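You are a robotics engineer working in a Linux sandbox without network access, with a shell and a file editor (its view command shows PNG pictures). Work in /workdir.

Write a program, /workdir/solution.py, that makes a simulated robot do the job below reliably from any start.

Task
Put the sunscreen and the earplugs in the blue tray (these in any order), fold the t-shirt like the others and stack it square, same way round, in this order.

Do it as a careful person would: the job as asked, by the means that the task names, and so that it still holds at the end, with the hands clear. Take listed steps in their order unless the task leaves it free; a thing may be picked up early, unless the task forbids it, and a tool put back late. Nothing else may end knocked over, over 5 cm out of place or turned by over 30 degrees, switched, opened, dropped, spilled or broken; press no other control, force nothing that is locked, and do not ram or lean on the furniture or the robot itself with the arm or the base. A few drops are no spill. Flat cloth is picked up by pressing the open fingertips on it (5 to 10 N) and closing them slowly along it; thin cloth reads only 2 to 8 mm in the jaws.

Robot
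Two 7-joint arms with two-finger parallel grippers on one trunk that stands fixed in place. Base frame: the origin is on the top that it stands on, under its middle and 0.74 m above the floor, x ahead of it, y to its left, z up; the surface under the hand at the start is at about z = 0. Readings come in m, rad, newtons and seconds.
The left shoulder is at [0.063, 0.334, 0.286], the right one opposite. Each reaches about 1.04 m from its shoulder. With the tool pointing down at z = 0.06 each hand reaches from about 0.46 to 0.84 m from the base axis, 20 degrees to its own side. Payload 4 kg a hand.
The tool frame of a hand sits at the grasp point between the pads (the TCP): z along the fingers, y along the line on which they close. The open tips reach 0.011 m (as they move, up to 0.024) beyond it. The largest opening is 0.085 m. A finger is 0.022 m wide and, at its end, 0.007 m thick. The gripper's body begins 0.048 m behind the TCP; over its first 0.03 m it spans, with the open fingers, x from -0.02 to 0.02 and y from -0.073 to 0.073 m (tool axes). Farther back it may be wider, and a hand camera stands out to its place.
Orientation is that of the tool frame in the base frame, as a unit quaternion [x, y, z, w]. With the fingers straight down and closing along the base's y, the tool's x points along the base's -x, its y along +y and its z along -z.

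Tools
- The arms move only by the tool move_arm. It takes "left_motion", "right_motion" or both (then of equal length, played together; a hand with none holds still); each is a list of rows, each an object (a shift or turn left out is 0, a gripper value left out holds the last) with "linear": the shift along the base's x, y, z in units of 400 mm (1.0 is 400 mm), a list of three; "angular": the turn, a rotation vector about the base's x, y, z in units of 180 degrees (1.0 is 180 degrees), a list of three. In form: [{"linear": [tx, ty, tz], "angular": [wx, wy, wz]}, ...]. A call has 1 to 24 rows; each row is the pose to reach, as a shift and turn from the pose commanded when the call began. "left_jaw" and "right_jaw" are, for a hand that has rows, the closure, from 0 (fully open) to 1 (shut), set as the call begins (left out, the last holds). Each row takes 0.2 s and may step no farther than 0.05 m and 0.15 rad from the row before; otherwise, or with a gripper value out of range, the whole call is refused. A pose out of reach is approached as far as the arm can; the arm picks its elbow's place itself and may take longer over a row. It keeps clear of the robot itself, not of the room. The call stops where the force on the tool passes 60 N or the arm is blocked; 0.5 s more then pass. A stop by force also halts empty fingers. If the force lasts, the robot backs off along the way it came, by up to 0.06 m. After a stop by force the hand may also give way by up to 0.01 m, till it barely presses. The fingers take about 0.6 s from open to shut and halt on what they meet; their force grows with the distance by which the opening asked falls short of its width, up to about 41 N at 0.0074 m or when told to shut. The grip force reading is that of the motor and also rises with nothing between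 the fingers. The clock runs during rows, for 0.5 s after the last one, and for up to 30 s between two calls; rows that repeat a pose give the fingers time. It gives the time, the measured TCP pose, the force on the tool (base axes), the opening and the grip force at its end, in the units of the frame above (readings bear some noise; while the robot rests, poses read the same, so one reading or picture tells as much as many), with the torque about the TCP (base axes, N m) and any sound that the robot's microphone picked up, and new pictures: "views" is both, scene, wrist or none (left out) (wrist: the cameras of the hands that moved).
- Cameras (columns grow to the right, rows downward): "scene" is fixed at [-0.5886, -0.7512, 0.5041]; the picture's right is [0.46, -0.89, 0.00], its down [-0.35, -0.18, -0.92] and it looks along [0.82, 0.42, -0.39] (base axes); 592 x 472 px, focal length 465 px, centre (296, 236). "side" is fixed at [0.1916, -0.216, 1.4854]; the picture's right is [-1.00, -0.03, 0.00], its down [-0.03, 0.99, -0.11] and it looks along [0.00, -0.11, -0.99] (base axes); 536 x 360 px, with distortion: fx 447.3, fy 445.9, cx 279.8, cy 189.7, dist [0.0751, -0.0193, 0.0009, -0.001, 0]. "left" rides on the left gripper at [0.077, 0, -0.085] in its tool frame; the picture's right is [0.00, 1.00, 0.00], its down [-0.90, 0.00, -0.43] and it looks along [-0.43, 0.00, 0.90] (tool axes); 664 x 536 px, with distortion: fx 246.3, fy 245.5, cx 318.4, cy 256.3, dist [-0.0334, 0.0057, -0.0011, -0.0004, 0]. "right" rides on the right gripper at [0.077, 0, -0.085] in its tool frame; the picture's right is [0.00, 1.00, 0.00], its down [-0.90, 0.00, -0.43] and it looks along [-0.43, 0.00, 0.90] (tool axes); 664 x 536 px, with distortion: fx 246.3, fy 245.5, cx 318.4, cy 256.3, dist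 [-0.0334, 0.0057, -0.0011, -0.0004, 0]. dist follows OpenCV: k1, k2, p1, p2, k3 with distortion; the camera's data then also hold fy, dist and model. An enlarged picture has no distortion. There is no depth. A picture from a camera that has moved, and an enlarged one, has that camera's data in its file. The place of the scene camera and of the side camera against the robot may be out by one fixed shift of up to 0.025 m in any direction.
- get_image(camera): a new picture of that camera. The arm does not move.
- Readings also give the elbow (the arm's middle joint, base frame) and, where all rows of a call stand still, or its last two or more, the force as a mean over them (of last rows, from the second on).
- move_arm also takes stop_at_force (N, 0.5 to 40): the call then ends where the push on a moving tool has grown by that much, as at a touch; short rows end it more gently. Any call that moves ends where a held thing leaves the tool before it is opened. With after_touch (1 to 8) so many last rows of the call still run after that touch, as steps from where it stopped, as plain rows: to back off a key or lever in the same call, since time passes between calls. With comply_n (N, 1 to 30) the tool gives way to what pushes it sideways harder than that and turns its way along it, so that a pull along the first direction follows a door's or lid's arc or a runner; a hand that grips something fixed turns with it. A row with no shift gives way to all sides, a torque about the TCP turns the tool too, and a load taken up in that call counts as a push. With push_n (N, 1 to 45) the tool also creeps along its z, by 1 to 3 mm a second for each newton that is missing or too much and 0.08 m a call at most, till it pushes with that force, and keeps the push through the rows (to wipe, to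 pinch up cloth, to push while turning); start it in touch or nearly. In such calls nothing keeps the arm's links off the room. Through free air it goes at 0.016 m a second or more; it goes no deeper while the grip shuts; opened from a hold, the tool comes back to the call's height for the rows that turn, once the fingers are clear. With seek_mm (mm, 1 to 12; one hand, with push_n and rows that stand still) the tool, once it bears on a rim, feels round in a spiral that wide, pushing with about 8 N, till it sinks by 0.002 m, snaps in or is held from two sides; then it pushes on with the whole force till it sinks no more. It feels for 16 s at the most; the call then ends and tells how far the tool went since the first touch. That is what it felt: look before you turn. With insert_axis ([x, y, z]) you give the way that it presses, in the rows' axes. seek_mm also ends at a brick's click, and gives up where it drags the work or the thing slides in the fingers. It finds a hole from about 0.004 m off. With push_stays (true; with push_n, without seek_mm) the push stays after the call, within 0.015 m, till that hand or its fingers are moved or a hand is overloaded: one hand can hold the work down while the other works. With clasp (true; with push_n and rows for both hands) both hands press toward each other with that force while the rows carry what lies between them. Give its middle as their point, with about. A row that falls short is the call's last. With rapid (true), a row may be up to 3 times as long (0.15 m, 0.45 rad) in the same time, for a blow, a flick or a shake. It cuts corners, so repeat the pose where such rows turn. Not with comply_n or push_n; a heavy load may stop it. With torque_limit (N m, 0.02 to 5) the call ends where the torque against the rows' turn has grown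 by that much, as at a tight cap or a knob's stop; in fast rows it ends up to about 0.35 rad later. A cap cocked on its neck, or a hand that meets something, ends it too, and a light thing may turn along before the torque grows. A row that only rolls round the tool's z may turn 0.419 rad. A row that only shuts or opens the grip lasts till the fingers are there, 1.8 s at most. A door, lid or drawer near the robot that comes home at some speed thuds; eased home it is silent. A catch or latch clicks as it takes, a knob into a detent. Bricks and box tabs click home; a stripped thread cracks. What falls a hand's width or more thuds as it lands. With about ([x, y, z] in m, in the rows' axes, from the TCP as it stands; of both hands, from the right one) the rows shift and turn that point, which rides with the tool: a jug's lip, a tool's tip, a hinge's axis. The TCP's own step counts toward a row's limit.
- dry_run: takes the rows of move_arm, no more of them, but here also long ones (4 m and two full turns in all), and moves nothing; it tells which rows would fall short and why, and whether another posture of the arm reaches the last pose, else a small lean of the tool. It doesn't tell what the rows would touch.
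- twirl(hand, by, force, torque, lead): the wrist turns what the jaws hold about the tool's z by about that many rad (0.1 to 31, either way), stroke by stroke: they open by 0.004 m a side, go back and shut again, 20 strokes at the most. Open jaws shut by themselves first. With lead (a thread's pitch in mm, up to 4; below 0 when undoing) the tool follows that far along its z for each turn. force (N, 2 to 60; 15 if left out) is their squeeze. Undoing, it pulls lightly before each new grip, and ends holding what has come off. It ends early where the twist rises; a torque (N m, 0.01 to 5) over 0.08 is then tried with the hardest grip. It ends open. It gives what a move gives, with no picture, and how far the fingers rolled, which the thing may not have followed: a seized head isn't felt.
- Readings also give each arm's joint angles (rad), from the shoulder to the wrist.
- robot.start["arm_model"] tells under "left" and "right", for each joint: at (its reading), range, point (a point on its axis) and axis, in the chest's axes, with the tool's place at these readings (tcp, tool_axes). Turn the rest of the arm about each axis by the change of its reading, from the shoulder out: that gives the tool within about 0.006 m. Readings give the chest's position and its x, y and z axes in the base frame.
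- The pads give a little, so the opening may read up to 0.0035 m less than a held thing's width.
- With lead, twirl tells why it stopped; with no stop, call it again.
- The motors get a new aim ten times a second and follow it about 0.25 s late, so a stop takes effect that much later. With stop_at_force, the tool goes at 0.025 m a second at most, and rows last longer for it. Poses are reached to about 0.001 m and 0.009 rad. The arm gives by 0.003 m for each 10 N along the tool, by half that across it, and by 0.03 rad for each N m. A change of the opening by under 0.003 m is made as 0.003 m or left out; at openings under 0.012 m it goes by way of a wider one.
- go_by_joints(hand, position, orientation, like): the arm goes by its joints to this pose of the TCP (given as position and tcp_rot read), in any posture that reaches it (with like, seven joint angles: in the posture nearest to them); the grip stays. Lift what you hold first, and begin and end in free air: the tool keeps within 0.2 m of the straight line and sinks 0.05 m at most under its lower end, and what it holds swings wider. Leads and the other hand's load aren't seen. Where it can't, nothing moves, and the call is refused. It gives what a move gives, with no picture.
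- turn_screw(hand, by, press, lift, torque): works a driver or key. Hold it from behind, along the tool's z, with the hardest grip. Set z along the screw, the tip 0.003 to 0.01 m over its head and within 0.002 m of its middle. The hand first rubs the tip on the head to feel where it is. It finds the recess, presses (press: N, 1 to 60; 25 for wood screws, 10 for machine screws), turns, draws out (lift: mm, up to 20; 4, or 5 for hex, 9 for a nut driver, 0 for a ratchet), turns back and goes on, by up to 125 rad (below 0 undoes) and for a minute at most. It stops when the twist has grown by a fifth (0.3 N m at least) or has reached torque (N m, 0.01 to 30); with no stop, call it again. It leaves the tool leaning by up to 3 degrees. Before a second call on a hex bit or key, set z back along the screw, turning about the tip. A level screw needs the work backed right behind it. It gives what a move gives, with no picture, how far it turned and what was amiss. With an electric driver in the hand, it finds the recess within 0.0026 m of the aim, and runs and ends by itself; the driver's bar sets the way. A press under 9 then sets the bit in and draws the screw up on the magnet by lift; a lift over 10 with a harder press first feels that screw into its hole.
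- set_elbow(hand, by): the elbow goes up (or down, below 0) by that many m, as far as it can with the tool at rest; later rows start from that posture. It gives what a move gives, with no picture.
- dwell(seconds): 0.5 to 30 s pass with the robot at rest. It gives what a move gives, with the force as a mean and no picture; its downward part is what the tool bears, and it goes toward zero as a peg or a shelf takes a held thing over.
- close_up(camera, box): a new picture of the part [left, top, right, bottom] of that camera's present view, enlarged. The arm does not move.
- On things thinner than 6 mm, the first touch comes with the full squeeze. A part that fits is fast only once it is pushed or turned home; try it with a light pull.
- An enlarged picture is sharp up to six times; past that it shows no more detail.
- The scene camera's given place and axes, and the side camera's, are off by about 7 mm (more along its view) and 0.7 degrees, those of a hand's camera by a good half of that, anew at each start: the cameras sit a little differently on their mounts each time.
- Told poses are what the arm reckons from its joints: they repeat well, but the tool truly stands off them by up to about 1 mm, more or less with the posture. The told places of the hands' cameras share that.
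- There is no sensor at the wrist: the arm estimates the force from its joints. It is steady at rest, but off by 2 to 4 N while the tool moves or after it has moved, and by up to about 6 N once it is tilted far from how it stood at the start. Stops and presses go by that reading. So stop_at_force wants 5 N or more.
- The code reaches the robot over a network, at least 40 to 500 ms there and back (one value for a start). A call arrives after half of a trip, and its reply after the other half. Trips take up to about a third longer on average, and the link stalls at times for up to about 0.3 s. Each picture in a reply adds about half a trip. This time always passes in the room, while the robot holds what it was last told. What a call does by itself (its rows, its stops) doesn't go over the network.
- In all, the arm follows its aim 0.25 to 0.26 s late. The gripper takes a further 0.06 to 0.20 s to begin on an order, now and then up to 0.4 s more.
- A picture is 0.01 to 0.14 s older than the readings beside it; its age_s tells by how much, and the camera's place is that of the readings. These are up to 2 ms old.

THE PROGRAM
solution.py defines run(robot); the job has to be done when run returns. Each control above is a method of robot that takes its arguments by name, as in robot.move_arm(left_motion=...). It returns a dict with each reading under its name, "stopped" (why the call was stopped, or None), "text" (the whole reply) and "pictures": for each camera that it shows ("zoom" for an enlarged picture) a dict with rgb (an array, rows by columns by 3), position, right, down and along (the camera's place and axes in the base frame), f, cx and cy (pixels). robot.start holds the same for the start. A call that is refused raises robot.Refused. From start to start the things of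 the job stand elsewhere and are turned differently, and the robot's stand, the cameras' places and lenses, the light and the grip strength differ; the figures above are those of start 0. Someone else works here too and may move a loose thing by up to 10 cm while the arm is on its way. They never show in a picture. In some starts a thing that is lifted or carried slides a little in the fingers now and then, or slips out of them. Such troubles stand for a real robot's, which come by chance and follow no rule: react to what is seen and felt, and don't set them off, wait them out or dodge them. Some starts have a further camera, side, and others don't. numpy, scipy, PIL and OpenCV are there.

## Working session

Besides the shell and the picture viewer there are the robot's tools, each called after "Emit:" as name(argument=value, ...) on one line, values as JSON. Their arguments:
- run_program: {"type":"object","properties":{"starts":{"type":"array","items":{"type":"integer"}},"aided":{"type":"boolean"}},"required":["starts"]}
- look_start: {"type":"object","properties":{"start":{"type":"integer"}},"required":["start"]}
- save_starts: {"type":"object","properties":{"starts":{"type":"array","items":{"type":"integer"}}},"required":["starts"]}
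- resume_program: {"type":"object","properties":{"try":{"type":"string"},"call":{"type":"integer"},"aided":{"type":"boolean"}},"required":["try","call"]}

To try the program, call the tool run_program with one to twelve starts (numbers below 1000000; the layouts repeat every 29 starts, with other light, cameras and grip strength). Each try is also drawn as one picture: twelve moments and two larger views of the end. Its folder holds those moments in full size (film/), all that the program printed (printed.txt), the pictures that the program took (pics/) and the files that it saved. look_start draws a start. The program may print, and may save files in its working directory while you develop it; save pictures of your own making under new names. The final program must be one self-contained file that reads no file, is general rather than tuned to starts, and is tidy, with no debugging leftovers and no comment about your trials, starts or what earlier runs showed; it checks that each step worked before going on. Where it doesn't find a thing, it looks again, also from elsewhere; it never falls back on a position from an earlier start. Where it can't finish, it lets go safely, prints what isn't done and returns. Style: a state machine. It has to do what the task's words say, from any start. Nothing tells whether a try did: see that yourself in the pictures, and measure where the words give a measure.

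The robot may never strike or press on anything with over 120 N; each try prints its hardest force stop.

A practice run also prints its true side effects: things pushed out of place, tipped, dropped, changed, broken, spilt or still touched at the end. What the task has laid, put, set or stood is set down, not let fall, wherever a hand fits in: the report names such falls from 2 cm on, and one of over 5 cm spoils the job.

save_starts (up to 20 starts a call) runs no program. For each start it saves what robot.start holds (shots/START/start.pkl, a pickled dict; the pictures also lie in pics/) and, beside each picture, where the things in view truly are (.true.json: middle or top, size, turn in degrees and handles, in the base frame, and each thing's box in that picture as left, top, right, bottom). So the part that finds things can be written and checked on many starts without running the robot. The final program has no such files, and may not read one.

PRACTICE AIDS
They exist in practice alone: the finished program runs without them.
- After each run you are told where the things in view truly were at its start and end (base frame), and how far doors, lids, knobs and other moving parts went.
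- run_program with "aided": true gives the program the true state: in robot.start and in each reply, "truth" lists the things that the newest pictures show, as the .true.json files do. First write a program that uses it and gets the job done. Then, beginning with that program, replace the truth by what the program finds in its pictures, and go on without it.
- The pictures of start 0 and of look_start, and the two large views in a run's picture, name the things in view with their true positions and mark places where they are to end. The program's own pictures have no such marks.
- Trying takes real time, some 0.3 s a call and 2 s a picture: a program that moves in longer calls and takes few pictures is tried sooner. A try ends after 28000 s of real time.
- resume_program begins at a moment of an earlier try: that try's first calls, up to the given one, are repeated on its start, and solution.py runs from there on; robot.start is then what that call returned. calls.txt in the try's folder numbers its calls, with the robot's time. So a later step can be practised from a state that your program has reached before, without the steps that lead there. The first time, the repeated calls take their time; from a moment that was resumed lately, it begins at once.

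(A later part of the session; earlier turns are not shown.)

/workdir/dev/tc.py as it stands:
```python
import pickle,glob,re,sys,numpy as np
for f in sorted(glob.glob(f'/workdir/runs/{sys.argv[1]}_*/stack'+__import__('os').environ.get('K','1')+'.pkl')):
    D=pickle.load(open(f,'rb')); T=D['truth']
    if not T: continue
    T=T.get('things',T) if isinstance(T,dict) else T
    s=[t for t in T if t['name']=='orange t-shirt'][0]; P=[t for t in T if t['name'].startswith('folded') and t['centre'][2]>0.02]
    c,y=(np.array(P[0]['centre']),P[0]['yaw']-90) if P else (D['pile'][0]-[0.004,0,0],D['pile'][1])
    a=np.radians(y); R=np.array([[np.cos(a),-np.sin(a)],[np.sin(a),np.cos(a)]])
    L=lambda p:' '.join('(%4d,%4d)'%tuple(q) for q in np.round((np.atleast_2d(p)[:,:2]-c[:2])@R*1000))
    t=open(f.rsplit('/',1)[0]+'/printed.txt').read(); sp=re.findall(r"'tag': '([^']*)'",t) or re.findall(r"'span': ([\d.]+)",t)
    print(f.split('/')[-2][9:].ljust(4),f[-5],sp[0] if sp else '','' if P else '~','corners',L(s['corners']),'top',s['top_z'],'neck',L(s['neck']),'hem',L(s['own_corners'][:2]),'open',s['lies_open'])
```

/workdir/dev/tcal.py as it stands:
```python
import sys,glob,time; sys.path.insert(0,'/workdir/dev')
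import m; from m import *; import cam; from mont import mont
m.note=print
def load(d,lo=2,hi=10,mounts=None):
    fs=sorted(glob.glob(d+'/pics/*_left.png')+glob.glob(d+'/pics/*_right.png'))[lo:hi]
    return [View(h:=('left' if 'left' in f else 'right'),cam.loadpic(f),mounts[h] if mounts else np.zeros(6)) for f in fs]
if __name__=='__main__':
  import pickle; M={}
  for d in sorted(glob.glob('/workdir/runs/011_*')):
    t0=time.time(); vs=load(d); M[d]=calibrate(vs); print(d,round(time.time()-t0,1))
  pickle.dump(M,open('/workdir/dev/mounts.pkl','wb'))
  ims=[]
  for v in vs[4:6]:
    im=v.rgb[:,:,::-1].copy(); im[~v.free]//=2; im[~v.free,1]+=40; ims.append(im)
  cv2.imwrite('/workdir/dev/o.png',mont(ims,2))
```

```bash
cd /workdir/dev && python st.py 018 4 0.0011; python tc.py 018
```

```text
0    1 0.015 0.162  corners (-163, 143) (-147,-158) ( 184,-124) ( 175, 138) top 0.078 neck (-166, -29) hem (-103, -66) ( -89,  44) open 0.31
10   1 0.025 0.162  corners (-160, 169) (-159,-148) ( 174,-109) ( 174, 135) top 0.076 neck (-179,  -3) hem (-106, -61) ( -91,  67) open 0.31
16   1 0.015 0.15  corners (-162, 132) (-151,-163) ( 173,-135) ( 171, 133) top 0.073 neck (-167, -24) hem ( -98, -73) ( -88,  31) open 0.29
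17   1 0.015 0.175  corners (-139,-163) ( 187,-125) ( 175, 146) (-154, 152) top 0.074 neck (-165,  -8) hem (-112, -64) ( -92,  52) open 0.31
18   1 0.015 0.162  corners (-141, 165) (-155,-130) ( 171,-129) ( 188, 120) top 0.081 neck (-161,  11) hem ( -96, -84) (-102,  42) open 0.3
19   1 0.025 0.175  corners (-141, 162) (-139,-151) ( 180,-124) ( 190, 132) top 0.079 neck (-158,   4) hem (-114, -76) (-104,  54) open 0.3
20   1 0.025 0.15  corners (-151, 166) (-148,-137) ( 170,-116) ( 182, 137) top 0.078 neck (-169,  22) hem ( -77, -39) (-120,  85) open 0.29
23   1 0.015 0.15  corners (-152, 153) (-155,-137) ( 167,-125) ( 182, 133) top 0.083 neck (-170,  -2) hem (-102, -22) (-101,  67) open 0.29
26   1 0.025 0.175  corners (-149,-151) ( 181,-131) ( 178, 132) (-138, 177) top 0.074 neck (-164,  -6) hem (-112, -68) (-105,  77) open 0.31
6    1 0.015 0.175  corners (-148, 150) (-150,-142) ( 159,-137) ( 182, 126) top 0.08 neck (-161,   1) hem (-115, -56) (-105,  86) open 0.29
7    1 0.025 0.162  corners (-142, 162) (-144,-150) ( 178,-139) ( 174, 126) top 0.075 neck (-163, -11) hem (-123, -99) (-110,  64) open 0.31
8    1 0.025 0.15  corners (-163, 143) (-147,-145) ( 179,-117) ( 172, 140) top 0.076 neck (-166, -26) hem (-118,-106) (-110,  51) open 0.3
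```

View /workdir/dev/o.png

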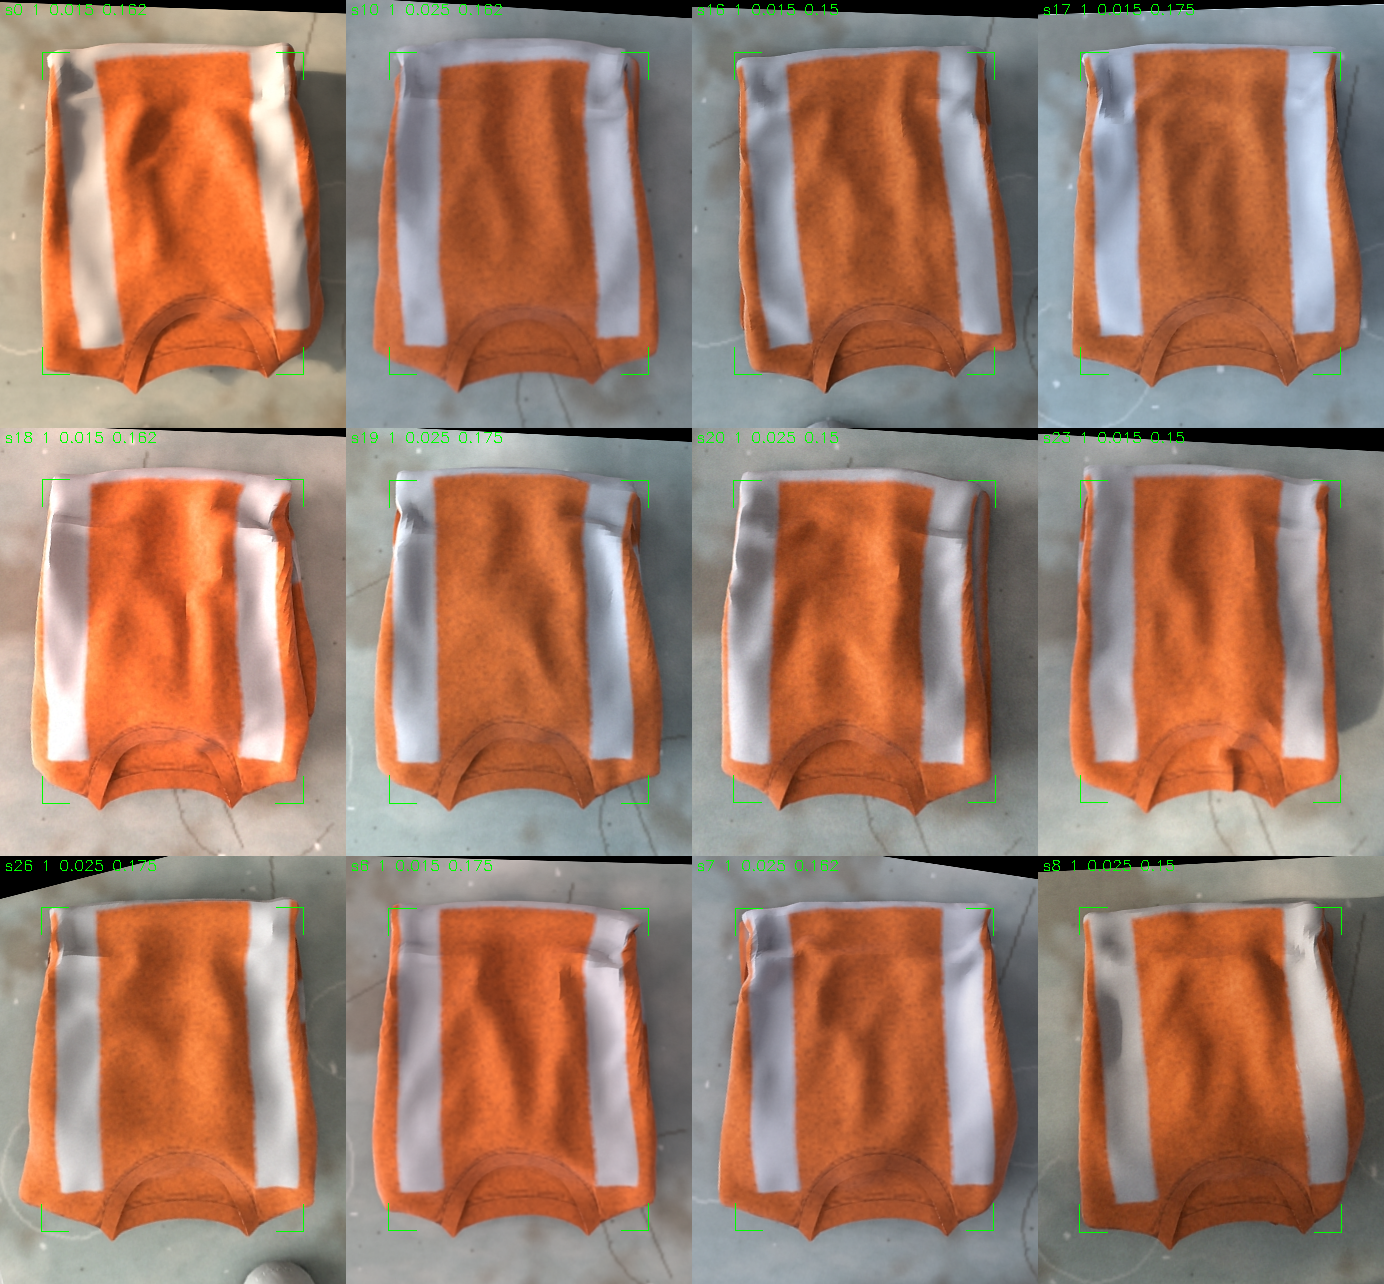

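```bash
cd /workdir/dev && cat src/a_base.py src/b_see.py
```

```text
"""Stow the sunscreen and the earplugs in the tray, fold the t-shirt and stack it on its pile."""
import itertools
import re
from collections import Counter
from dataclasses import dataclass, replace

import cv2
import numpy as np
from scipy.optimize import least_squares
from scipy.spatial.transform import Rotation as Rot

HANDS = ('left', 'right')
SIDE = {'left': 1, 'right': -1}
OTHER = {'left': 'right', 'right': 'left'}
X, Y, Z = np.eye(3)


class Trouble(Exception):
    """A step did not work out."""


class Hopeless(Trouble):
    """Trying again won't help."""


# ---------------------------------------------------------------- geometry

def vec(*values):
    return np.array(values, float)


def norm(v):
    return float(np.linalg.norm(v))


def unit(v):
    return v / max(norm(v), 1e-9)


def heading(degrees):
    """Level unit vector at this azimuth."""
    a = np.radians(degrees)
    return vec(np.cos(a), np.sin(a), 0)


def azimuth(v):
    return float(np.degrees(np.arctan2(v[1], v[0])))


def wrap(degrees):
    return (degrees + 180) % 360 - 180


def level(p, z=0.0):
    return vec(p[0], p[1], z)


def about_z(degrees):
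    return Rot.from_euler('z', degrees, degrees=True)


def down(yaw, lean=(0, 0, 0)):
    """Fingers down, camera at azimuth yaw + 180; lean is a level vector (degrees) that the tips point to."""
    return Rot.from_rotvec(np.cross(lean, Z), degrees=True) * about_z(yaw) * Rot.from_quat([0, 1, 0, 0])


def clearance(balls, capsules):
    """Least gap between balls (x, y, z, radius) and capsules (end, end, radius)."""
    a, b, radius = (np.array(part, float) for part in zip(*capsules))
    offset, axis = balls[:, None, :3] - a, b - a
    t = np.clip((offset * axis).sum(2) / np.maximum((axis * axis).sum(1), 1e-9), 0, 1)
    return float((np.linalg.norm(offset - t[..., None] * axis, axis=2) - radius - balls[:, 3:]).min())


# ---------------------------------------------------------------- the robot's build

SHOULDER = {hand: vec(0.06, 0.33 * SIDE[hand], 0.286) for hand in HANDS}
UPPER_ARM, FOREARM, WRIST = 0.4208, 0.3143, 0.3095
JOINT_LIMITS = vec(3.054, 2.199, 3.054, 2.53, 3.054, 2.042, 3.054)
FULL_OPENING = 0.0853
TRUNK = [(vec(0, 0, 0), vec(0, 0, 0.04), 0.055), (vec(-0.09, 0, 0.088), vec(0.05, 0, 0.088), 0.036),
         (vec(0, 0, 0.09), vec(-0.24, 0.03, 1.05), 0.03)]
COLUMNS = [(level(s), s, 0.05) for s in SHOULDER.values()] + [(s, s, 0.075) for s in SHOULDER.values()]


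def hand_balls(position, rot, opening=FULL_OPENING):
    """The gripper, its camera and the last link, as balls."""
    balls = [(0.086, 0, -0.103, 0.032)] + [(0, 0, -z, 0.043) for z in np.linspace(0.10, WRIST, 6)]
    for s in (1, -1):
        y = s * (opening / 2 + 0.001)
        balls += [(0, y, 0.006, 0.011), (0, y + s * 0.003, -0.015, 0.014), (0, y + s * 0.012, -0.045, 0.02),
                  (0, s * 0.03 + y / 2, -0.08, 0.024), (0.055, s * 0.025, -0.155, 0.025)]
    balls = np.array(balls)
    return np.c_[rot.apply(balls[:, :3]) + position, balls[:, 3]]


def zyz(matrix):
    return vec(np.arctan2(matrix[1, 2], matrix[0, 2]), np.arccos(np.clip(matrix[2, 2], -1, 1)),
               np.arctan2(matrix[2, 1], -matrix[2, 0]))


def posture(hand, position, rot, swivel=0.0, flip=False):
    """Joint angles and arm balls for a pose, the elbow swung outward by swivel; None if out of reach."""
    shoulder, wrist = SHOULDER[hand], position - WRIST * rot.apply(Z)
    span = norm(wrist - shoulder)
    if not 0.26 < span < 0.715:
        return None
    along = (wrist - shoulder) / span
    up = Rot.from_rotvec(-SIDE[hand] * swivel * along, degrees=True).apply(unit(Z - along * along[2]))
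    foot = (span ** 2 + UPPER_ARM ** 2 - FOREARM ** 2) / (2 * span)
    elbow = shoulder + foot * along + np.sqrt(UPPER_ARM ** 2 - foot ** 2) * up
    upper, fore = unit(elbow - shoulder), unit(wrist - elbow)
    hinge = unit(np.cross(upper, fore))
    first = zyz(np.c_[np.cross(hinge, upper), hinge, upper])
    last = zyz(np.c_[np.cross(hinge, fore), hinge, fore].T @ (rot * about_z(180)).as_matrix())
    if abs(first[2]) > np.pi / 2:
        first = first * (1, -1, 1) + (np.pi, 0, np.pi)
    if flip:
        last = last * (1, -1, 1) + (np.pi, 0, np.pi)
    s = SIDE[hand]
    joints = np.r_[first, np.arccos(upper @ fore), last] * (-s, 1, s, 1, s, 1, s)
    links = np.r_[np.linspace(shoulder, elbow, 7)[3:], np.linspace(elbow, wrist, 6)[1:]]
    return (joints + np.pi) % (2 * np.pi) - np.pi, np.c_[links, np.full(len(links), 0.05)]


def pivoted(position, rot):
    """The pose of a hand that stood upright at the position and has tilted about its fingertips."""
    return position - 0.02 * (rot.apply(Z) + Z), rot


def reach(hand, position, yaw, lean=(0, 0, 0)):
    """The pose asked for, leaning further outward or inward only as far as the arm demands."""
    outward = unit(level(position - SHOULDER[hand]))
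    for extra in sorted(range(-40, 80), key=abs):
        pose = pivoted(position, down(yaw, lean + extra * outward))
        found = posture(hand, *pose)
        if found and abs(found[0][5]) < 1.86:
            return pose
    return pivoted(position, down(yaw, lean))


# ---------------------------------------------------------------- moving

class Rig:
    """The two arms. A stage is a dict: hand -> (position, rotation)."""

    def __init__(self, robot):
        self.robot, self.aim = robot, {}
        self.take(robot.start, HANDS)

    def take(self, reply, hands=()):
        """Keep a reply; the hands named aim anew at where they stand."""
        self.reply = reply
        for hand in hands:
            self.aim[hand] = self.pose(hand)
        trace(self)  #D

    def pose(self, hand):
        return vec(*self.reply[hand + '_position']), Rot.from_quat(self.reply[hand + '_tcp_rot'])

    def opening(self, hand):
        return self.reply[hand + '_opening']

    def push(self, hand):
        """The force that seems to push the hand back along its fingers."""
        return -float(vec(*self.reply[hand + '_contact_force']) @ self.pose(hand)[1].apply(Z))

    def links(self, hand):
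        """The arm as it stands, as capsules."""
        position, rot = self.pose(hand)
        chain = [SHOULDER[hand], vec(*self.reply[hand + '_elbow']), position - WRIST * rot.apply(Z), position]
        return [(a, b, r) for a, b, r in zip(chain, chain[1:], (0.055, 0.05, 0.09))]

    def motions(self, stages):
        return {hand + '_motion': [{'linear': ((s[hand][0] - self.aim[hand][0]) / 0.4).tolist(),
                                    'angular': ((s[hand][1] * self.aim[hand][1].inv()).as_rotvec() / np.pi).tolist()}
                                   for s in stages] for hand in stages[0]}

    def split(self, stages, step, turn):
        """Rows of at most this step and turn that pass through the stages."""
        rows, last = [], self.aim
        for stage in stages:
            legs = {h: (stage[h][0] - last[h][0], (stage[h][1] * last[h][1].inv()).as_rotvec()) for h in stage}
            count = max(1, *(int(np.ceil(max(norm(d) / step, norm(w) / turn) - 1e-3)) for d, w in legs.values()))
            rows += [{h: (last[h][0] + d * k, Rot.from_rotvec(w * k) * last[h][1]) for h, (d, w) in legs.items()}
                     for k in np.arange(1, count + 1) / count]
            last = stage
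        return rows

    def play(self, rows, opening=None, **options):
        """One call; true if it ran to its end."""
        jaws = {hand + '_jaw': float(np.clip(1 - width / FULL_OPENING, 0, 1)) for hand, width in (opening or {}).items()}
        self.take(self.robot.move_arm(**self.motions(rows), **jaws, **options))
        done = not self.reply['stopped'] and 'out of reach' not in self.reply['text']
        for hand, pose in rows[-1].items():
            astray = norm(self.pose(hand)[0] - pose[0]) > 0.012
            self.aim[hand] = pose if done and not astray and 'push_n' not in options else self.pose(hand)
        return done

    def move(self, *stages, step=0.048, turn=0.145, opening=None, shortfalls=0, **options):
        """Go through the stages on straight lines, passing over so many rows out of reach; true if it got there."""
        while stages:
            rows = self.split(stages, step, turn)
            count = len(rows) if len(rows) <= 24 else min(24, (len(rows) + 1) // 2)
            if not self.play(rows[:count], opening, **options):
                short = re.search(r'out of reach.*?row (\d+)', self.reply['text'])
                if self.reply['stopped'] or not (short and shortfalls):
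                    return False
                count, shortfalls = int(short.group(1)) + 1, shortfalls - 1
            stages, opening = rows[count:], None
        return True

    def go(self, *stages, **options):
        if not self.move(*stages, **options):
            raise Trouble('a move ended early: %s' % (self.reply['stopped'] or 'out of reach'))

    def stay(self, hands, rows=1, **options):
        return self.play([{hand: self.aim[hand] for hand in hands}] * rows, **options)

    def shifted(self, hands, by):
        return {hand: (self.aim[hand][0] + by, self.aim[hand][1]) for hand in hands}

    def can_reach(self, *stages):
        try:
            text = self.robot.dry_run(**self.motions(stages))['text']
        except self.robot.Refused:
            return False
        note('dry', text[:300])  #D
        return 'every row is in reach' in text

    def swing(self, hand, pose, joints=None):
        """Go by the joints, into a known posture; true if the arm got there."""
        if joints is None:
            joints = posture(hand, *pose)[0]
        try:
            reply = self.robot.go_by_joints(hand=hand, position=pose[0].tolist(),
                                            orientation=pose[1].as_quat().tolist(), like=joints.tolist())
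        except self.robot.Refused as why:  #D
            note('refused', why); return False  #D
        except self.robot.Refused:
            return False
        self.take(reply, [hand])
        note('like', np.round(joints, 2), 'got', reply[hand + '_joint angles'])  #D
        return not reply['stopped'] and norm(self.pose(hand)[0] - pose[0]) < 0.01

    def picture(self, hand):
        reply = self.robot.get_image(camera=hand)
        saw(reply)  #D
        return reply['pictures'][hand]


# ---------------------------------------------------------------- the things

@dataclass
class Kind:
    """A round thing: parts are (colour, from, to, radius at from, radius at to) along its axis."""
    name: str
    radius: float
    length: float
    parts: tuple


SUNSCREEN = Kind('sunscreen', 0.021, 0.112, (('white', 0, 0.016, 0.02, 0.02), ('label', 0.016, 0.066, 0.02, 0.02),
                                             ('white', 0.066, 0.088, 0.02, 0.018), ('cap', 0.092, 0.112, 0.0125, 0.0125)))
EARPLUGS = Kind('earplugs', 0.0255, 0.046, (('yellow', 0, 0.046, 0.021, 0.025),))


@dataclass
class Item:
    kind: Kind
    centre: np.ndarray
    axis: np.ndarray
    score: float = 0.0

    def stands(self):
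        return self.axis[2] > 0.5

    def height(self):
        """Of its centre over what it rests on."""
        return self.kind.length / 2 if self.stands() else self.kind.radius

    def capsule(self):
        half = self.axis * (self.kind.length - self.kind.radius) / 2
        return self.centre - half, self.centre + half, self.kind.radius + 0.003

    def grip_point(self):
        return self.centre + Z * max(self.height() - 0.038, 0.009)


@dataclass
class Box:
    """A level box on the table; yaw is the azimuth of its length."""
    centre: np.ndarray
    yaw: float
    length: float
    width: float
    top: float

    def point(self, along, across, z=0.0):
        return level(self.centre, z) + heading(self.yaw) * along + heading(self.yaw + 90) * across

    def local(self, points):
        return (points[..., :2] - self.centre[:2]) @ np.c_[heading(self.yaw)[:2], heading(self.yaw + 90)[:2]]

    def room(self, points):
        """How far inside the outline the points lie."""
        return (vec(self.length, self.width) / 2 - np.abs(self.local(points))).min(-1)

    def rim(self):
        corners = [self.point(a * self.length / 2, b * self.width / 2, self.top - 0.003)
                   for a, b in ((1, 1), (1, -1), (-1, -1), (-1, 1))]
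        return [(a, b, 0.005) for a, b in zip(corners, corners[1:] + corners[:1])]


# ---------------------------------------------------------------- seeing

CELL = 0.002
GRID = np.stack(np.meshgrid(np.arange(-0.12, 0.78, CELL), np.arange(-1.05, 1.1, CELL), [0.0], indexing='ij'), -1)[:, :, 0]


def closed(mask, size):
    return cv2.morphologyEx(mask.astype(np.uint8), cv2.MORPH_CLOSE, np.ones((size, size), np.uint8)) > 0


class View:
    """A picture from a hand's camera, taken with the fingers open; mount corrects the camera's told pose."""

    def __init__(self, hand, picture, mount):
        self.hand, self.rgb = hand, np.ascontiguousarray(picture['rgb'])
        self.told = vec(*picture['position']), np.array([picture[k] for k in ('right', 'down', 'along')], float)
        self.focal = vec(picture['f'], picture.get('fy') or picture['f'])
        self.middle = vec(picture['cx'], picture['cy'])
        self.dist = np.zeros(5) if picture.get('dist') is None else vec(*picture['dist'])
        self.place(mount)
        rows, columns = np.indices(self.rgb.shape[:2])
        grasp_point = self.project(self.told[0] + vec(0, 0.0327, 0.11) @ self.told[1])
        x, y = np.abs(columns - grasp_point[0]) / self.focal[0], (rows - grasp_point[1]) / self.focal[1]
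        self.free = (y < 0.72 * np.maximum(x - 0.46, 0) - 0.13) | ((x < 0.33) & (y < 0.38))
        hue, saturation, value = cv2.split(cv2.cvtColor(self.rgb.astype(np.float32) / 255, cv2.COLOR_RGB2HSV))
        warm = (hue < 70) & (value > 0.18)
        blue = (hue > 200) & (hue < 240) & (saturation > 0.33) & (value > 0.24)
        _, spots, stats, _ = cv2.connectedComponentsWithStats(blue.astype(np.uint8))
        self.masks = {'orange': ((hue < 33) | (hue > 350)) & (saturation > 0.46) & (value > 0.13),
                      'yellow': closed(warm & ((hue > 37) & (saturation > 0.6) | (hue > 48) & (saturation > 0.4)), 5),
                      'label': closed(warm & ((hue > 33) & (saturation > 0.52) | (hue > 44) & (saturation > 0.28)), 7),
                      'white': (saturation < 0.33) & (value > 0.22),
                      'blue': blue,
                      'cap': blue & (stats[spots, cv2.CC_STAT_AREA] < 2000)}

    def place(self, mount):
        position, axes = self.told
        self.position, self.axes = position + mount[:3] @ axes, Rot.from_rotvec(mount[3:]).as_matrix() @ axes

    def project(self, points):
        local = (points - self.position) @ self.axes.T
        x, y = np.moveaxis(local[..., :2] / np.maximum(local[..., 2:], 1e-3), -1, 0)
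        k1, k2, p1, p2, k3 = self.dist
        r2 = x * x + y * y
        gain = 1 + r2 * (k1 + r2 * (k2 + r2 * k3))
        bent = np.stack([x * gain + 2 * p1 * x * y + p2 * (r2 + 2 * x * x),
< truncated lines 361-384 >
...turn np.take_along_axis(shown, steepness.argmax(0)[None], 0)[0] & (steepness.max(0) > 0.45)


def patches(mask, least_area):
    """The connected patches of a top map, largest first, as arrays of points."""
    _, labels, stats, _ = cv2.connectedComponentsWithStats(mask.astype(np.uint8), connectivity=4)
    areas = stats[1:, cv2.CC_STAT_AREA] * CELL ** 2
    return [GRID[labels == i + 1] for i in np.argsort(-areas) if areas[i] >= least_area]


def table_marks(view):
    """The fine pattern of the bare table from above, and where it can be used."""
    grey = view.sample(cv2.cvtColor(view.rgb, cv2.COLOR_RGB2GRAY), GRID)
    bare = (view.sample(view.masks['white'], GRID) > 0.9) & (view.steepness(GRID) > 0.65)
    pattern = cv2.GaussianBlur(grey, None, 1.0) - cv2.GaussianBlur(grey, None, 3.5)
    return pattern, cv2.erode(bare.astype(np.uint8), np.ones((23, 23), np.uint8))


def match_marks(first, second, half=9, search=9):
    """Pairs of grid places at which two views show the same mark."""
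    usable = first[1] & second[1]
    usable[:half + search + 1] = usable[-half - search - 1:] = 0
    usable[:, :half + search + 1] = usable[:, -half - search - 1:] = 0
    corners = cv2.goodFeaturesToTrack(first[0], 40, 0.01, 12, mask=usable, blockSize=7)
    pairs = []
    for column, row in [] if corners is None else corners[:, 0].astype(int):
        patch, window = (image[row - r:row + r + 1, column - r:column + r + 1]
                         for image, r in ((first[0], half), (second[0], half + search)))
        fit = cv2.matchTemplate(window, patch, cv2.TM_CCOEFF_NORMED)
        i, j = np.unravel_index(fit.argmax(), fit.shape)
        if fit[i, j] > 0.75 and 0 < min(i, j) and max(i, j) < 2 * search:
            peak = [(a - c) / (2 * (a - 2 * b + c) - 1e-9) for a, b, c in (fit[i - 1:i + 2, j], fit[i, j - 1:j + 2])]
            pairs.append((GRID[row, column], GRID[row, column] + CELL * vec(i - search + peak[0], j - search + peak[1], 0)))
    return np.array(pairs).reshape(-1, 2, 3)


def calibrate(views):
    """How each camera sits on its mount, from the marks on the table that several views show."""
    marks, ties = [table_marks(view) for view in views], []
    for (i, a), (j, b) in itertools.combinations(enumerate(views), 2):
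        pairs = match_marks(marks[i], marks[j])
        if len(pairs):
            ties.append((a, a.project(pairs[:, 0]), b, b.project(pairs[:, 1])))
    spread = np.tile([0.004] * 3 + [0.007] * 3, 2)

    def misfit(guess):
        for view in views:
            view.place((guess * spread).reshape(2, 6)[HANDS.index(view.hand)])
        gaps = [(a.on_plane(u, 0) - b.on_plane(v, 0))[:, :2].ravel() / 0.001 for a, u, b, v in ties]
        return np.concatenate(gaps + [guess])

    guess = np.zeros(12)
    for scale in (4.0, 1.5):
        guess = least_squares(misfit, guess, loss='cauchy', f_scale=scale, diff_step=1e-3).x
    rest = misfit(guess)  #D
    note('calibrate', len(rest) // 2, np.round(np.percentile(np.abs(rest), [50, 80]), 2), np.round(guess, 1))  #D
    misfit(guess)
    return dict(zip(HANDS, (guess * spread).reshape(2, 6)))


def silhouettes(view, item):
    """The picture's window round the item and, in it, where each of its colours should show; None if out of view."""
    first = unit(np.cross(item.axis, X if item.stands() else Z))
    angles = np.arange(12)[:, None] * np.pi / 6
    ring = np.cos(angles) * first + np.sin(angles) * np.cross(item.axis, first)
    foot = item.centre - item.axis * item.kind.length / 2
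    parts = sorted(item.kind.parts, key=lambda part: -norm(foot + item.axis * (part[1] + part[2]) / 2 - view.position))
    outlines = view.project(np.array([np.r_[foot + item.axis * a + ring * ra, foot + item.axis * b + ring * rb]
                                      for _, a, b, ra, rb in parts]))
    low, high = outlines.min((0, 1)), outlines.max((0, 1))
    if (low < 0).any() or (high > view.rgb.shape[1::-1]).any():
        return None
    margin = 0.25 * (high - low).min() + 2
    low, high = np.maximum(low - margin, 0).astype(int), (high + margin).astype(int)
    window = np.s_[low[1]:high[1], low[0]:high[0]]
    drawn, colours = np.zeros(view.free[window].shape, np.uint8), sorted({part[0] for part in parts})
    for part, outline in zip(parts, outlines):
        hull = np.round((cv2.convexHull(outline) - low) * 8).astype(np.int32)
        cv2.fillConvexPoly(drawn, hull, colours.index(part[0]) + 1, shift=3)
    return window, {colour: (drawn == k + 1) & view.free[window] for k, colour in enumerate(colours)}


def rated(item, views):
    """The item, scored from 0 to 1 by how well each of its colours suits the views."""
    counts = {part[0]: vec(8, 30) for part in item.kind.parts}
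    for view in views:
        window, shapes = silhouettes(view, item) or (None, {})
        for colour, shape in shapes.items():
            stray = view.masks[colour][window] & view.free[window] & (colour != 'white')
            agreed = shape & view.masks['blue' if colour == 'cap' else colour][window]
            counts[colour] += agreed.sum(), (shape | stray).sum()
    item.score = float(np.prod([a / b for a, b in counts.values()]) ** (1 / len(counts)))
    return item


def guesses(kind, view):
    """The item laid over each spot of its colours in the picture, standing and lying."""
    for colour, a, b, _, _ in kind.parts:
        if colour == 'white':
            continue
        _, _, stats, centres = cv2.connectedComponentsWithStats((view.masks[colour] & view.free).astype(np.uint8))
        for pixel in centres[1:][stats[1:, cv2.CC_STAT_AREA] > 30]:
            for axis in [Z] + [heading(turn) for turn in range(0, 360, 20 if kind.length > 0.08 else 60)]:
                item = Item(kind, np.zeros(3), axis)
                offset = axis * (a + b - kind.length) / 2
                item.centre = view.on_plane(pixel, item.height() + offset[2])[0] - offset
                if GRID[0, 0, 0] < item.centre[0] < GRID[-1, 0, 0] and abs(item.centre[1]) < GRID[0, -1, 1]:
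                    yield item


def refined(item, views):
    for step in (0.004, 0.002, 0.001):
        moves = [(s * step * d, 0) for s in (1, -1) for d in (X, Y, Z)[:2 + (len(views) > 1)]]
        moves += [] if item.stands() else [(0, 1500 * step), (0, -1500 * step)]
        for _ in range(8):
            near = [Item(item.kind, item.centre + shift, about_z(turn).apply(item.axis)) for shift, turn in moves]
            better = max((rated(each, views) for each in near if -0.001 < each.centre[2] - each.height() < 0.04),
                         key=lambda each: each.score)
            if better.score <= item.score + 0.002:
                break
            item = better
    return item


def find_item(kind, views, beside=None):
    """The pose of the item that suits the views best, away from the one beside; None if none suits."""
    found = [rated(item, views) for view in views for item in guesses(kind, view)
             if beside is None or clearance(np.r_[item.centre, 0][None], [beside.capsule()]) > 0.012]
    found.sort(key=lambda item: -item.score)
    best = [refined(item, views) for stands in (True, False) for item in [i for i in found if i.stands() == stands][:2]]
    note('item', kind.name, [(np.round(i.centre, 3).tolist(), i.stands() or round(azimuth(i.axis)), round(i.score, 2)) for i in best])  #D
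    return max((item for item in best if item.score > 0.6), key=lambda item: item.score + 0.04 * item.stands(), default=None)


def box_round(points, top, toward):
    """The least rectangle round the points; its length runs about along toward."""
    centre, size, angle = cv2.minAreaRect(points[:, :2].astype(np.float32))
    quarter = max(range(4), key=lambda k: heading(angle + 90 * k) @ toward)
    return Box(level(centre), wrap(angle + 90 * quarter), size[quarter % 2] + CELL, size[1 - quarter % 2] + CELL, top)


def find_tray(views):
    """What is blue both at the table's level and at the rim's."""
    for points in patches(closed(top_map(views, 'blue', 0.0) & top_map(views, 'blue', 0.038), 9), 0.018):
        tray = box_round(points, 0.04, X)
        if tray.width > tray.length:
            tray = box_round(points, 0.04, Y)
        if 0.19 < tray.length < 0.26 and 0.14 < tray.width < 0.21:
            return tray
    return None


def corners_of(points, tolerance):
    """The sides of the points' convex outline, as pairs of corners."""
    hull = cv2.approxPolyDP(cv2.convexHull(points[:, :2].astype(np.float32)), tolerance, True)[:, 0]
    return [(level(a), level(b)) for a, b in zip(hull, np.roll(hull, 1, axis=0))]


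def find_collar(points, toward):
    """Midway between the collar's tips, at the end of the cloth that lies toward this side; None if they don't show."""
    found = []
    for a, b in corners_of(points, 0.0025):
        along, middle = unit(b - a), (a + b) / 2
        if 0.11 < norm(b - a) < 0.19 and abs(along @ toward) < 0.3 and middle @ toward > (points @ toward).max() - 0.03:
            offsets = points - middle
            if np.linalg.norm(offsets[np.abs(offsets @ along) < 0.03], axis=1).min() > 0.005:
                found.append(middle)
    return min(found, key=lambda middle: abs(np.cross(toward, middle - points.mean(0))[2]), default=None)


def cloth_level(views, points):
    """The height at which the views agree on the pattern of the cloth at these points."""
    def discord(z):
        raised = points[None] + Z * z
        seen = np.array([view.steepness(raised)[0] > 0.6 for view in views])
        shown = np.array([view.sample(view.masks['orange'], raised)[0] for view in views])
        mean = (shown * seen).sum(0) / np.maximum(seen.sum(0), 1)
        return ((shown - mean) ** 2 * seen).sum() / max(np.maximum(seen.sum(0) - 1, 0).sum(), 1)
    return min(np.arange(0.006, 0.12, 0.002), key=discord)


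def find_pile(views):
    """The folded shirts: a box whose length runs from the collar to the fold."""
    for points in patches(top_map(views, 'orange', 0.03), 0.04):
        rough = box_round(points, 0.03, X)
        if 0.3 < rough.length < 0.45 and 0.22 < rough.width < 0.35:
            top = cloth_level(views, GRID[::3, ::3][rough.room(GRID[::3, ::3]) > 0.012])
            return folded_at(views, rough, top)
    return None


def folded_at(views, rough, top):
    """The outline of the folded cloth that lies about at rough, at this height."""
    near = [p for p in patches(top_map(views, 'orange', top), 0.0002) if rough.room(p.mean(0)) > -0.01]
    return box_round(np.concatenate(near), top, heading(rough.yaw)) if near else None


def pattern_on(view, box, margin):
    """Where the box's top and a margin round it show orange; the rows follow its length."""
    counts = [round((size / 2 + margin) / CELL) for size in (box.length, box.width)]
    along, across = (np.arange(-n, n + 1) * CELL for n in counts)
    return view.sample(view.masks['orange'], box.point(along[:, None, None], across[None, :, None], box.top))


def track(view, pattern, expected):
    """The box near the one expected whose top shows the pattern; None if there is none."""
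    fits = []
    for yaw in expected.yaw + np.arange(-25, 25.1, 0.5):
        guess = replace(expected, yaw=yaw)
        misfit = cv2.matchTemplate(pattern_on(view, guess, 0.12), pattern, cv2.TM_SQDIFF) / pattern.size
        shift = vec(*np.unravel_index(misfit.argmin(), misfit.shape)) - (vec(*misfit.shape) - 1) / 2
        fits.append((misfit.min(), replace(guess, centre=guess.point(*shift * CELL))))
    misfit, box = min(fits, key=lambda fit: fit[0])
    note('track', round(float(misfit), 3), np.round(box.centre, 3), round(box.yaw, 1))  #D
    return box if misfit < 0.25 else None


def loose_cloth(views, pile):
    """The orange points of the largest piece of cloth beside the pile."""
    orange = top_map(views, 'orange', 0.002) & (pile.room(GRID) < -0.025)
    _, pieces = cv2.connectedComponents(closed(orange, 45).astype(np.uint8))
    largest = np.bincount(pieces[orange], minlength=1).argmax()
    return np.concatenate(patches(orange & (pieces == largest), 0.0015) + [np.empty((0, 3))])


@dataclass
class Shirt:
    """A spread shirt: its right hem corner, the middle of its collar's tips, its own axes and all its points."""
    corner: np.ndarray
    collar: np.ndarray
    across: np.ndarray
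    hemward: np.ndarray
    points: np.ndarray

    def inside_edge(self, station, outward, inset):
        """The point at inset from the cloth's edge that lies outward of the station."""
        offsets = self.points - station
        return station + outward * ((offsets[np.abs(offsets @ self.across) < 0.008] @ outward).max() - inset)


def find_shirt(views, pile):
    """The shirt as it lies with its hem away from the robot; None if it doesn't show so."""
    points = loose_cloth(views, pile)
    if len(points) * CELL ** 2 < 0.1:
        return None
    ends = max(corners_of(points, 0.025), key=lambda e: abs(e[0][1] - e[1][1]) + 2 * min(e[0][0], e[1][0]))
    right, left = sorted(ends, key=lambda p: p[1])
    across = unit(left - right)
    hemward = np.cross(across, Z)
    corner = points[np.argmax(points @ (hemward - across) - 9 * ((points - right) @ hemward < -0.03))]
    collar = find_collar(points, -hemward)
    if collar is None or not 0.38 < norm(left - right) < 0.58:
        return None
    return Shirt(corner, collar, across, hemward, points)


@dataclass
class Strip:
    """The shirt with its sides folded under: where its middle line meets the collar's tips, its way and size."""
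    collar: np.ndarray
    hemward: np.ndarray
    length: float
    width: float


def find_strip(views, pile, hemward):
    """The strip as it lies with its hem about this way; None if the cloth is no strip."""
    points = loose_cloth(views, pile)
    if len(points) * CELL ** 2 < 0.06:
        return None
    box = box_round(points, 0.0, hemward)
    along, across = box.local(points).T
    slices = [(s, across[np.abs(along - s) < 0.005]) for s in np.arange(-0.5, 0.5, 0.01)]
    slices = np.array([(s, (cut.min() + cut.max()) / 2, np.ptp(cut)) for s, cut in slices if len(cut) > 100])
    if len(slices) < 25 or box.width > 0.38:
        return None
    width = np.percentile(slices[:, 2], 75)
    stations, middles, _ = slices[slices[:, 2] > 0.88 * width].T
    weights = [1 / np.sqrt((np.abs(stations - s) < 0.1).sum()) for s in stations]
    slope, offset = np.polyfit(stations, middles, 1, w=weights) if np.ptp(stations) > 0.3 else (0.0, 0.0)
    tips = find_collar(points, -heading(box.yaw))
    note('strip', box, 'edges', round(slope, 3), round(offset, 3), 'tips', None if tips is None else box.local(tips))  #D
    note('slices', [(round(a * 100), round(b * 1000), round(c * 1000)) for a, b, c in slices[slices[:, 2] > 0.88 * width].tolist()])  #D
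    start = -box.length / 2 if tips is None else box.local(tips)[0]
    return Strip(box.point(start, offset + slope * start), heading(box.yaw + np.degrees(slope)), box.length / 2 - start, width)
```

```bash
cd /workdir/dev && python sp.py 018 6 0.0016; cat src/c_plan.py; cat var.py; cat dbg.py
```

```text
# ---------------------------------------------------------------- planning a grasp and a place

HOVER = 0.21


def approach(point, rot):
    """The poses that lead to a grip or a release: hovering, just short of it, and there."""
    short = point - 0.085 * rot.apply(Z)
    return [(level(short, max(short[2], HOVER)), rot), (short, rot), (point, rot)]


def hand_room(poses, obstacles, opening):
    balls = np.concatenate([hand_balls(p, rot, opening) for p, rot in poses])
    return min(clearance(balls, obstacles), (balls[:, 2] - balls[:, 3]).min() + 0.012)


def clear_posture(hand, poses, obstacles):
    """Joint angles for the first pose, in a posture that suits all the poses; None if there is none."""
    for flip, swivel in itertools.product((False, True), (0, 20, -20, 40, -40, 60, -60)):
        postures = [posture(hand, p, rot, swivel, flip) for p, rot in poses]
        if any(p is None for p in postures):
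            return None
        joints = np.array([p[0] for p in postures])
        if ((np.abs(joints) < JOINT_LIMITS - (0.2, 0.2, 0.2, 0.03, 0.25, 0.12, 0.25)).all()
                and np.ptp(joints[:, 4], axis=0) < 1.5
                and clearance(np.concatenate([p[1] for p in postures]), obstacles) > 0.02):
            return joints[0]
    return None


def grasps(hand, item, obstacles):
    """Ways for this hand to take the item with level jaws, best first: (cost, poses, joints)."""
    towards = range(0, 360, 15) if item.stands() else (azimuth(item.axis), azimuth(-item.axis))
    found = []
    for lean, toward, turn in itertools.product((0, 15, 30, 42, 54), towards, (180, 0)):
        if lean == 0 and turn == 0:
            continue
        poses = approach(item.grip_point(), down(toward + turn, lean * heading(toward)))
        room = hand_room(poses, obstacles, FULL_OPENING)
        joints = clear_posture(hand, poses, obstacles) if room > 0.008 else None
        if joints is not None:
            strain = 4 * abs(joints[2]) + 4 * abs(joints[4]) + 3 * abs(joints[6])
            found.append((0.5 * lean + strain + 1200 * max(0.035 - room, 0), poses, joints))
    return sorted(found, key=lambda way: way[0])


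def places(hand, item, grip, tray, wish, obstacles):
    """Ways to set the item down in the tray as it lay, best first: (cost, turn, poses, joints)."""
    point, rot = grip
    height = point[2] - item.centre[2] + item.height() + 0.004
    swing = azimuth(tray.centre - SHOULDER[hand]) - azimuth(point - WRIST * rot.apply(Z) - SHOULDER[hand])
    found = []
    for along, across, turn in itertools.product((-0.055, -0.03, 0.03, 0.055), (-0.025, 0, 0.025), range(-165, 166, 15)):
        spot = tray.point(along, across, height)
        a, b, radius = item.capsule()
        ends = about_z(turn).apply([a - point, (a + b) / 2 - point, b - point]) + spot
        if (min(tray.room(end) for end in ends) < radius + 0.014
                or clearance(np.c_[ends, [radius] * 3], obstacles) < 0.015):
            continue
        poses = [(level(spot, HOVER), about_z(turn) * rot)] + approach(spot, about_z(turn) * rot)[1:]
        room = hand_room(poses, obstacles + tray.rim(), 2 * item.kind.radius + 0.018)
        joints = clear_posture(hand, poses, obstacles) if room > 0.006 else None
        if joints is not None:
            strain = 0.1 * abs(turn - wrap(swing)) + 4 * abs(joints[4]) + 3 * abs(joints[6])
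            found.append((300 * norm(level(spot - wish)) + strain + 1500 * max(0.022 - room, 0), turn, poses, joints))
    return sorted(found, key=lambda way: way[0])


def carries(hand, item, grip, place, turn, obstacles, tray, cloth):
    """Low paths from the grip to just above the place, the item staying as it lay; those beside the cloth first."""
    (start, rot), end, base = grip, place[0], level(SHOULDER[hand])
    a, b, radius = item.capsule()
    first, last = level(start) - base, level(end) - base
    found = []
    for lift, bulge in itertools.product((0.035, 0.06, 0.09, 0.14), (-0.16, -0.12, -0.08, -0.04, 0.0, 0.08, 0.16)):
        poses, over_cloth = [], 0
        for k in np.linspace(0, 1, 13):
            distance = norm(first) + (norm(last) - norm(first)) * k + bulge * np.sin(np.pi * k)
            point = base + distance * heading(azimuth(first) + wrap(azimuth(last) - azimuth(first)) * k)
            by_cloth = (np.linalg.norm(cloth - point, axis=1) < 0.06).any()
            over_cloth += by_cloth
            height = max(lift, 0.06) if by_cloth or tray.room(point) > -0.1 else lift
            poses.append((level(point, start[2] + height), about_z(turn * k) * rot))
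        load = np.concatenate([np.c_[(r * rot.inv()).apply([a - start, b - start]) + p, [radius] * 2] for p, r in poses])
        if (clearance(load, obstacles) > 0.008 and hand_room(poses, obstacles, 2 * item.kind.radius) > 0.008
                and all(posture(hand, *pose) for pose in poses)):
            found.append((0.5 * over_cloth + 30 * lift + 5 * abs(bulge), poses))
    return [[{hand: pose} for pose in poses] for _, poses in sorted(found, key=lambda way: way[0])]


def level_pinch(hand, point, yaw, turning_cost):
    """The yaw and lean, as near to this yaw and to upright as the reach allows, that keep both fingertips level."""
    point = level(point, 0.025)
    ways = itertools.product(range(-60, 61, 4), range(-32, 33, 2))
    for turn, lean in sorted(ways, key=lambda way: turning_cost * abs(way[0]) + abs(way[1])):
        hold = yaw + turn, lean * heading(yaw + turn)
        pose = pivoted(point, down(*hold))
        if posture(hand, *pose) and clearance(hand_balls(*pose), COLUMNS) > 0.06:
            return hold
    raise Hopeless('the cloth lies out of reach')
from dbg import variant
def choose(job,V):
    B=job.tray.centre[1]<-0.55
    k=variant(('B' if B else 'A')+'18')
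    u=dict(items=0)
    u.update(zip(('ns','nh'),((0.015,0.015),(0.015,0.025))[k%2]))
    u.update(zip(('span','stretch','spread'),((0.15,0.012,13),(0.162,0.012,11),(0.175,0.012,9))[k//2%3]))
    u['tag']=f"{u['nh']} {u['span']}"
    V.update(u); print(u); return k
import time, os, numpy as np, pickle
class S: f=None; t0=time.time(); n=0; truth={}; tag=''
def note(*a):
    if S.f is None: S.f=open('log.txt','w')
    print('     ',*[str(x).replace('\n',' / ') if not isinstance(x,np.ndarray) else np.round(x,4).tolist() for x in a],file=S.f,flush=True)
def saw(r):
    S.n+=1
    t=r.get('truth')
    if isinstance(t,dict): t=t.get('things',t)
    for x in t or []:
        if 'centre' in x:
            k=x['name']
            S.truth[k]=x
def trace(g):
    r=g.reply; saw(r)
    if S.f is None: S.f=open('log.txt','w')
    print(f"[{S.n-1} t={r['t']:.1f} w={time.time()-S.t0:.0f}]",*(f"| {h[0]} {np.round(r[h+'_position'],3).tolist()} F{np.round(r[h+'_contact_force'],1).tolist()} o{r[h+'_opening']*1000:.1f} g{r[h+'_gripper_force']:.0f}" for h in ('left','right')), r['stopped'] or '',*[l for l in r['text'].split('\n') if not l.startswith(('t:','left_','right_','chest','left joints','right joints','pictures','truth'))],flush=True,file=S.f)
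def variant(name):
    for i in range(100):
        try: os.close(os.open(f'/workdir/dev/lock_{name}_{i}',os.O_CREAT|os.O_EXCL)); print('variant',i,'wall',time.strftime('%H:%M:%S')); return i
        except FileExistsError: pass
def keep(job,view,top):
    import cv2
    p=job.pile
    if view is None: view=job.view('left')
    c=view.project(np.array([p.point(a*0.24,b*0.2,top) for a in (1,-1) for b in (1,-1)]))
    lo,hi=np.maximum(c.min(0),0),np.minimum(c.max(0),(663,535))
    r=job.rig.robot.close_up(camera='left',box=[int(lo[0]),int(lo[1]),int(hi[0]),int(hi[1])]); saw(r)
    S.k=getattr(S,'k',0)+1
    pickle.dump(dict(pic=r['pictures']['zoom'],mount=job.mounts['left'],pile=(p.centre,p.yaw,p.length,p.width,p.top),top=top,truth=r.get('truth'),all=S.truth),open(f'stack{S.k}.pkl','wb'))
def variants(job,V):
    if getattr(S,'v',None) is not None: return
    import var; S.v=var.choose(job,V)
def side_view(job,pose,back):
    g=job.rig
    try:
        up=(pose[0]+np.array([0,0,0.15]),pose[1])
        if g.swing('right',up) and g.move({'right':pose},opening={'right':0.0853}):
            r=g.robot.close_up(camera='right',box=[120,130,520,330]); saw(r)
            import cv2; cv2.imwrite(f'side{S.k}.png',r['pictures']['zoom']['rgb'][::-1,::-1,::-1].copy())
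            g.move({'right':up})
        g.swing('right',back)
    except Exception as e: note('side view',repr(e))
```

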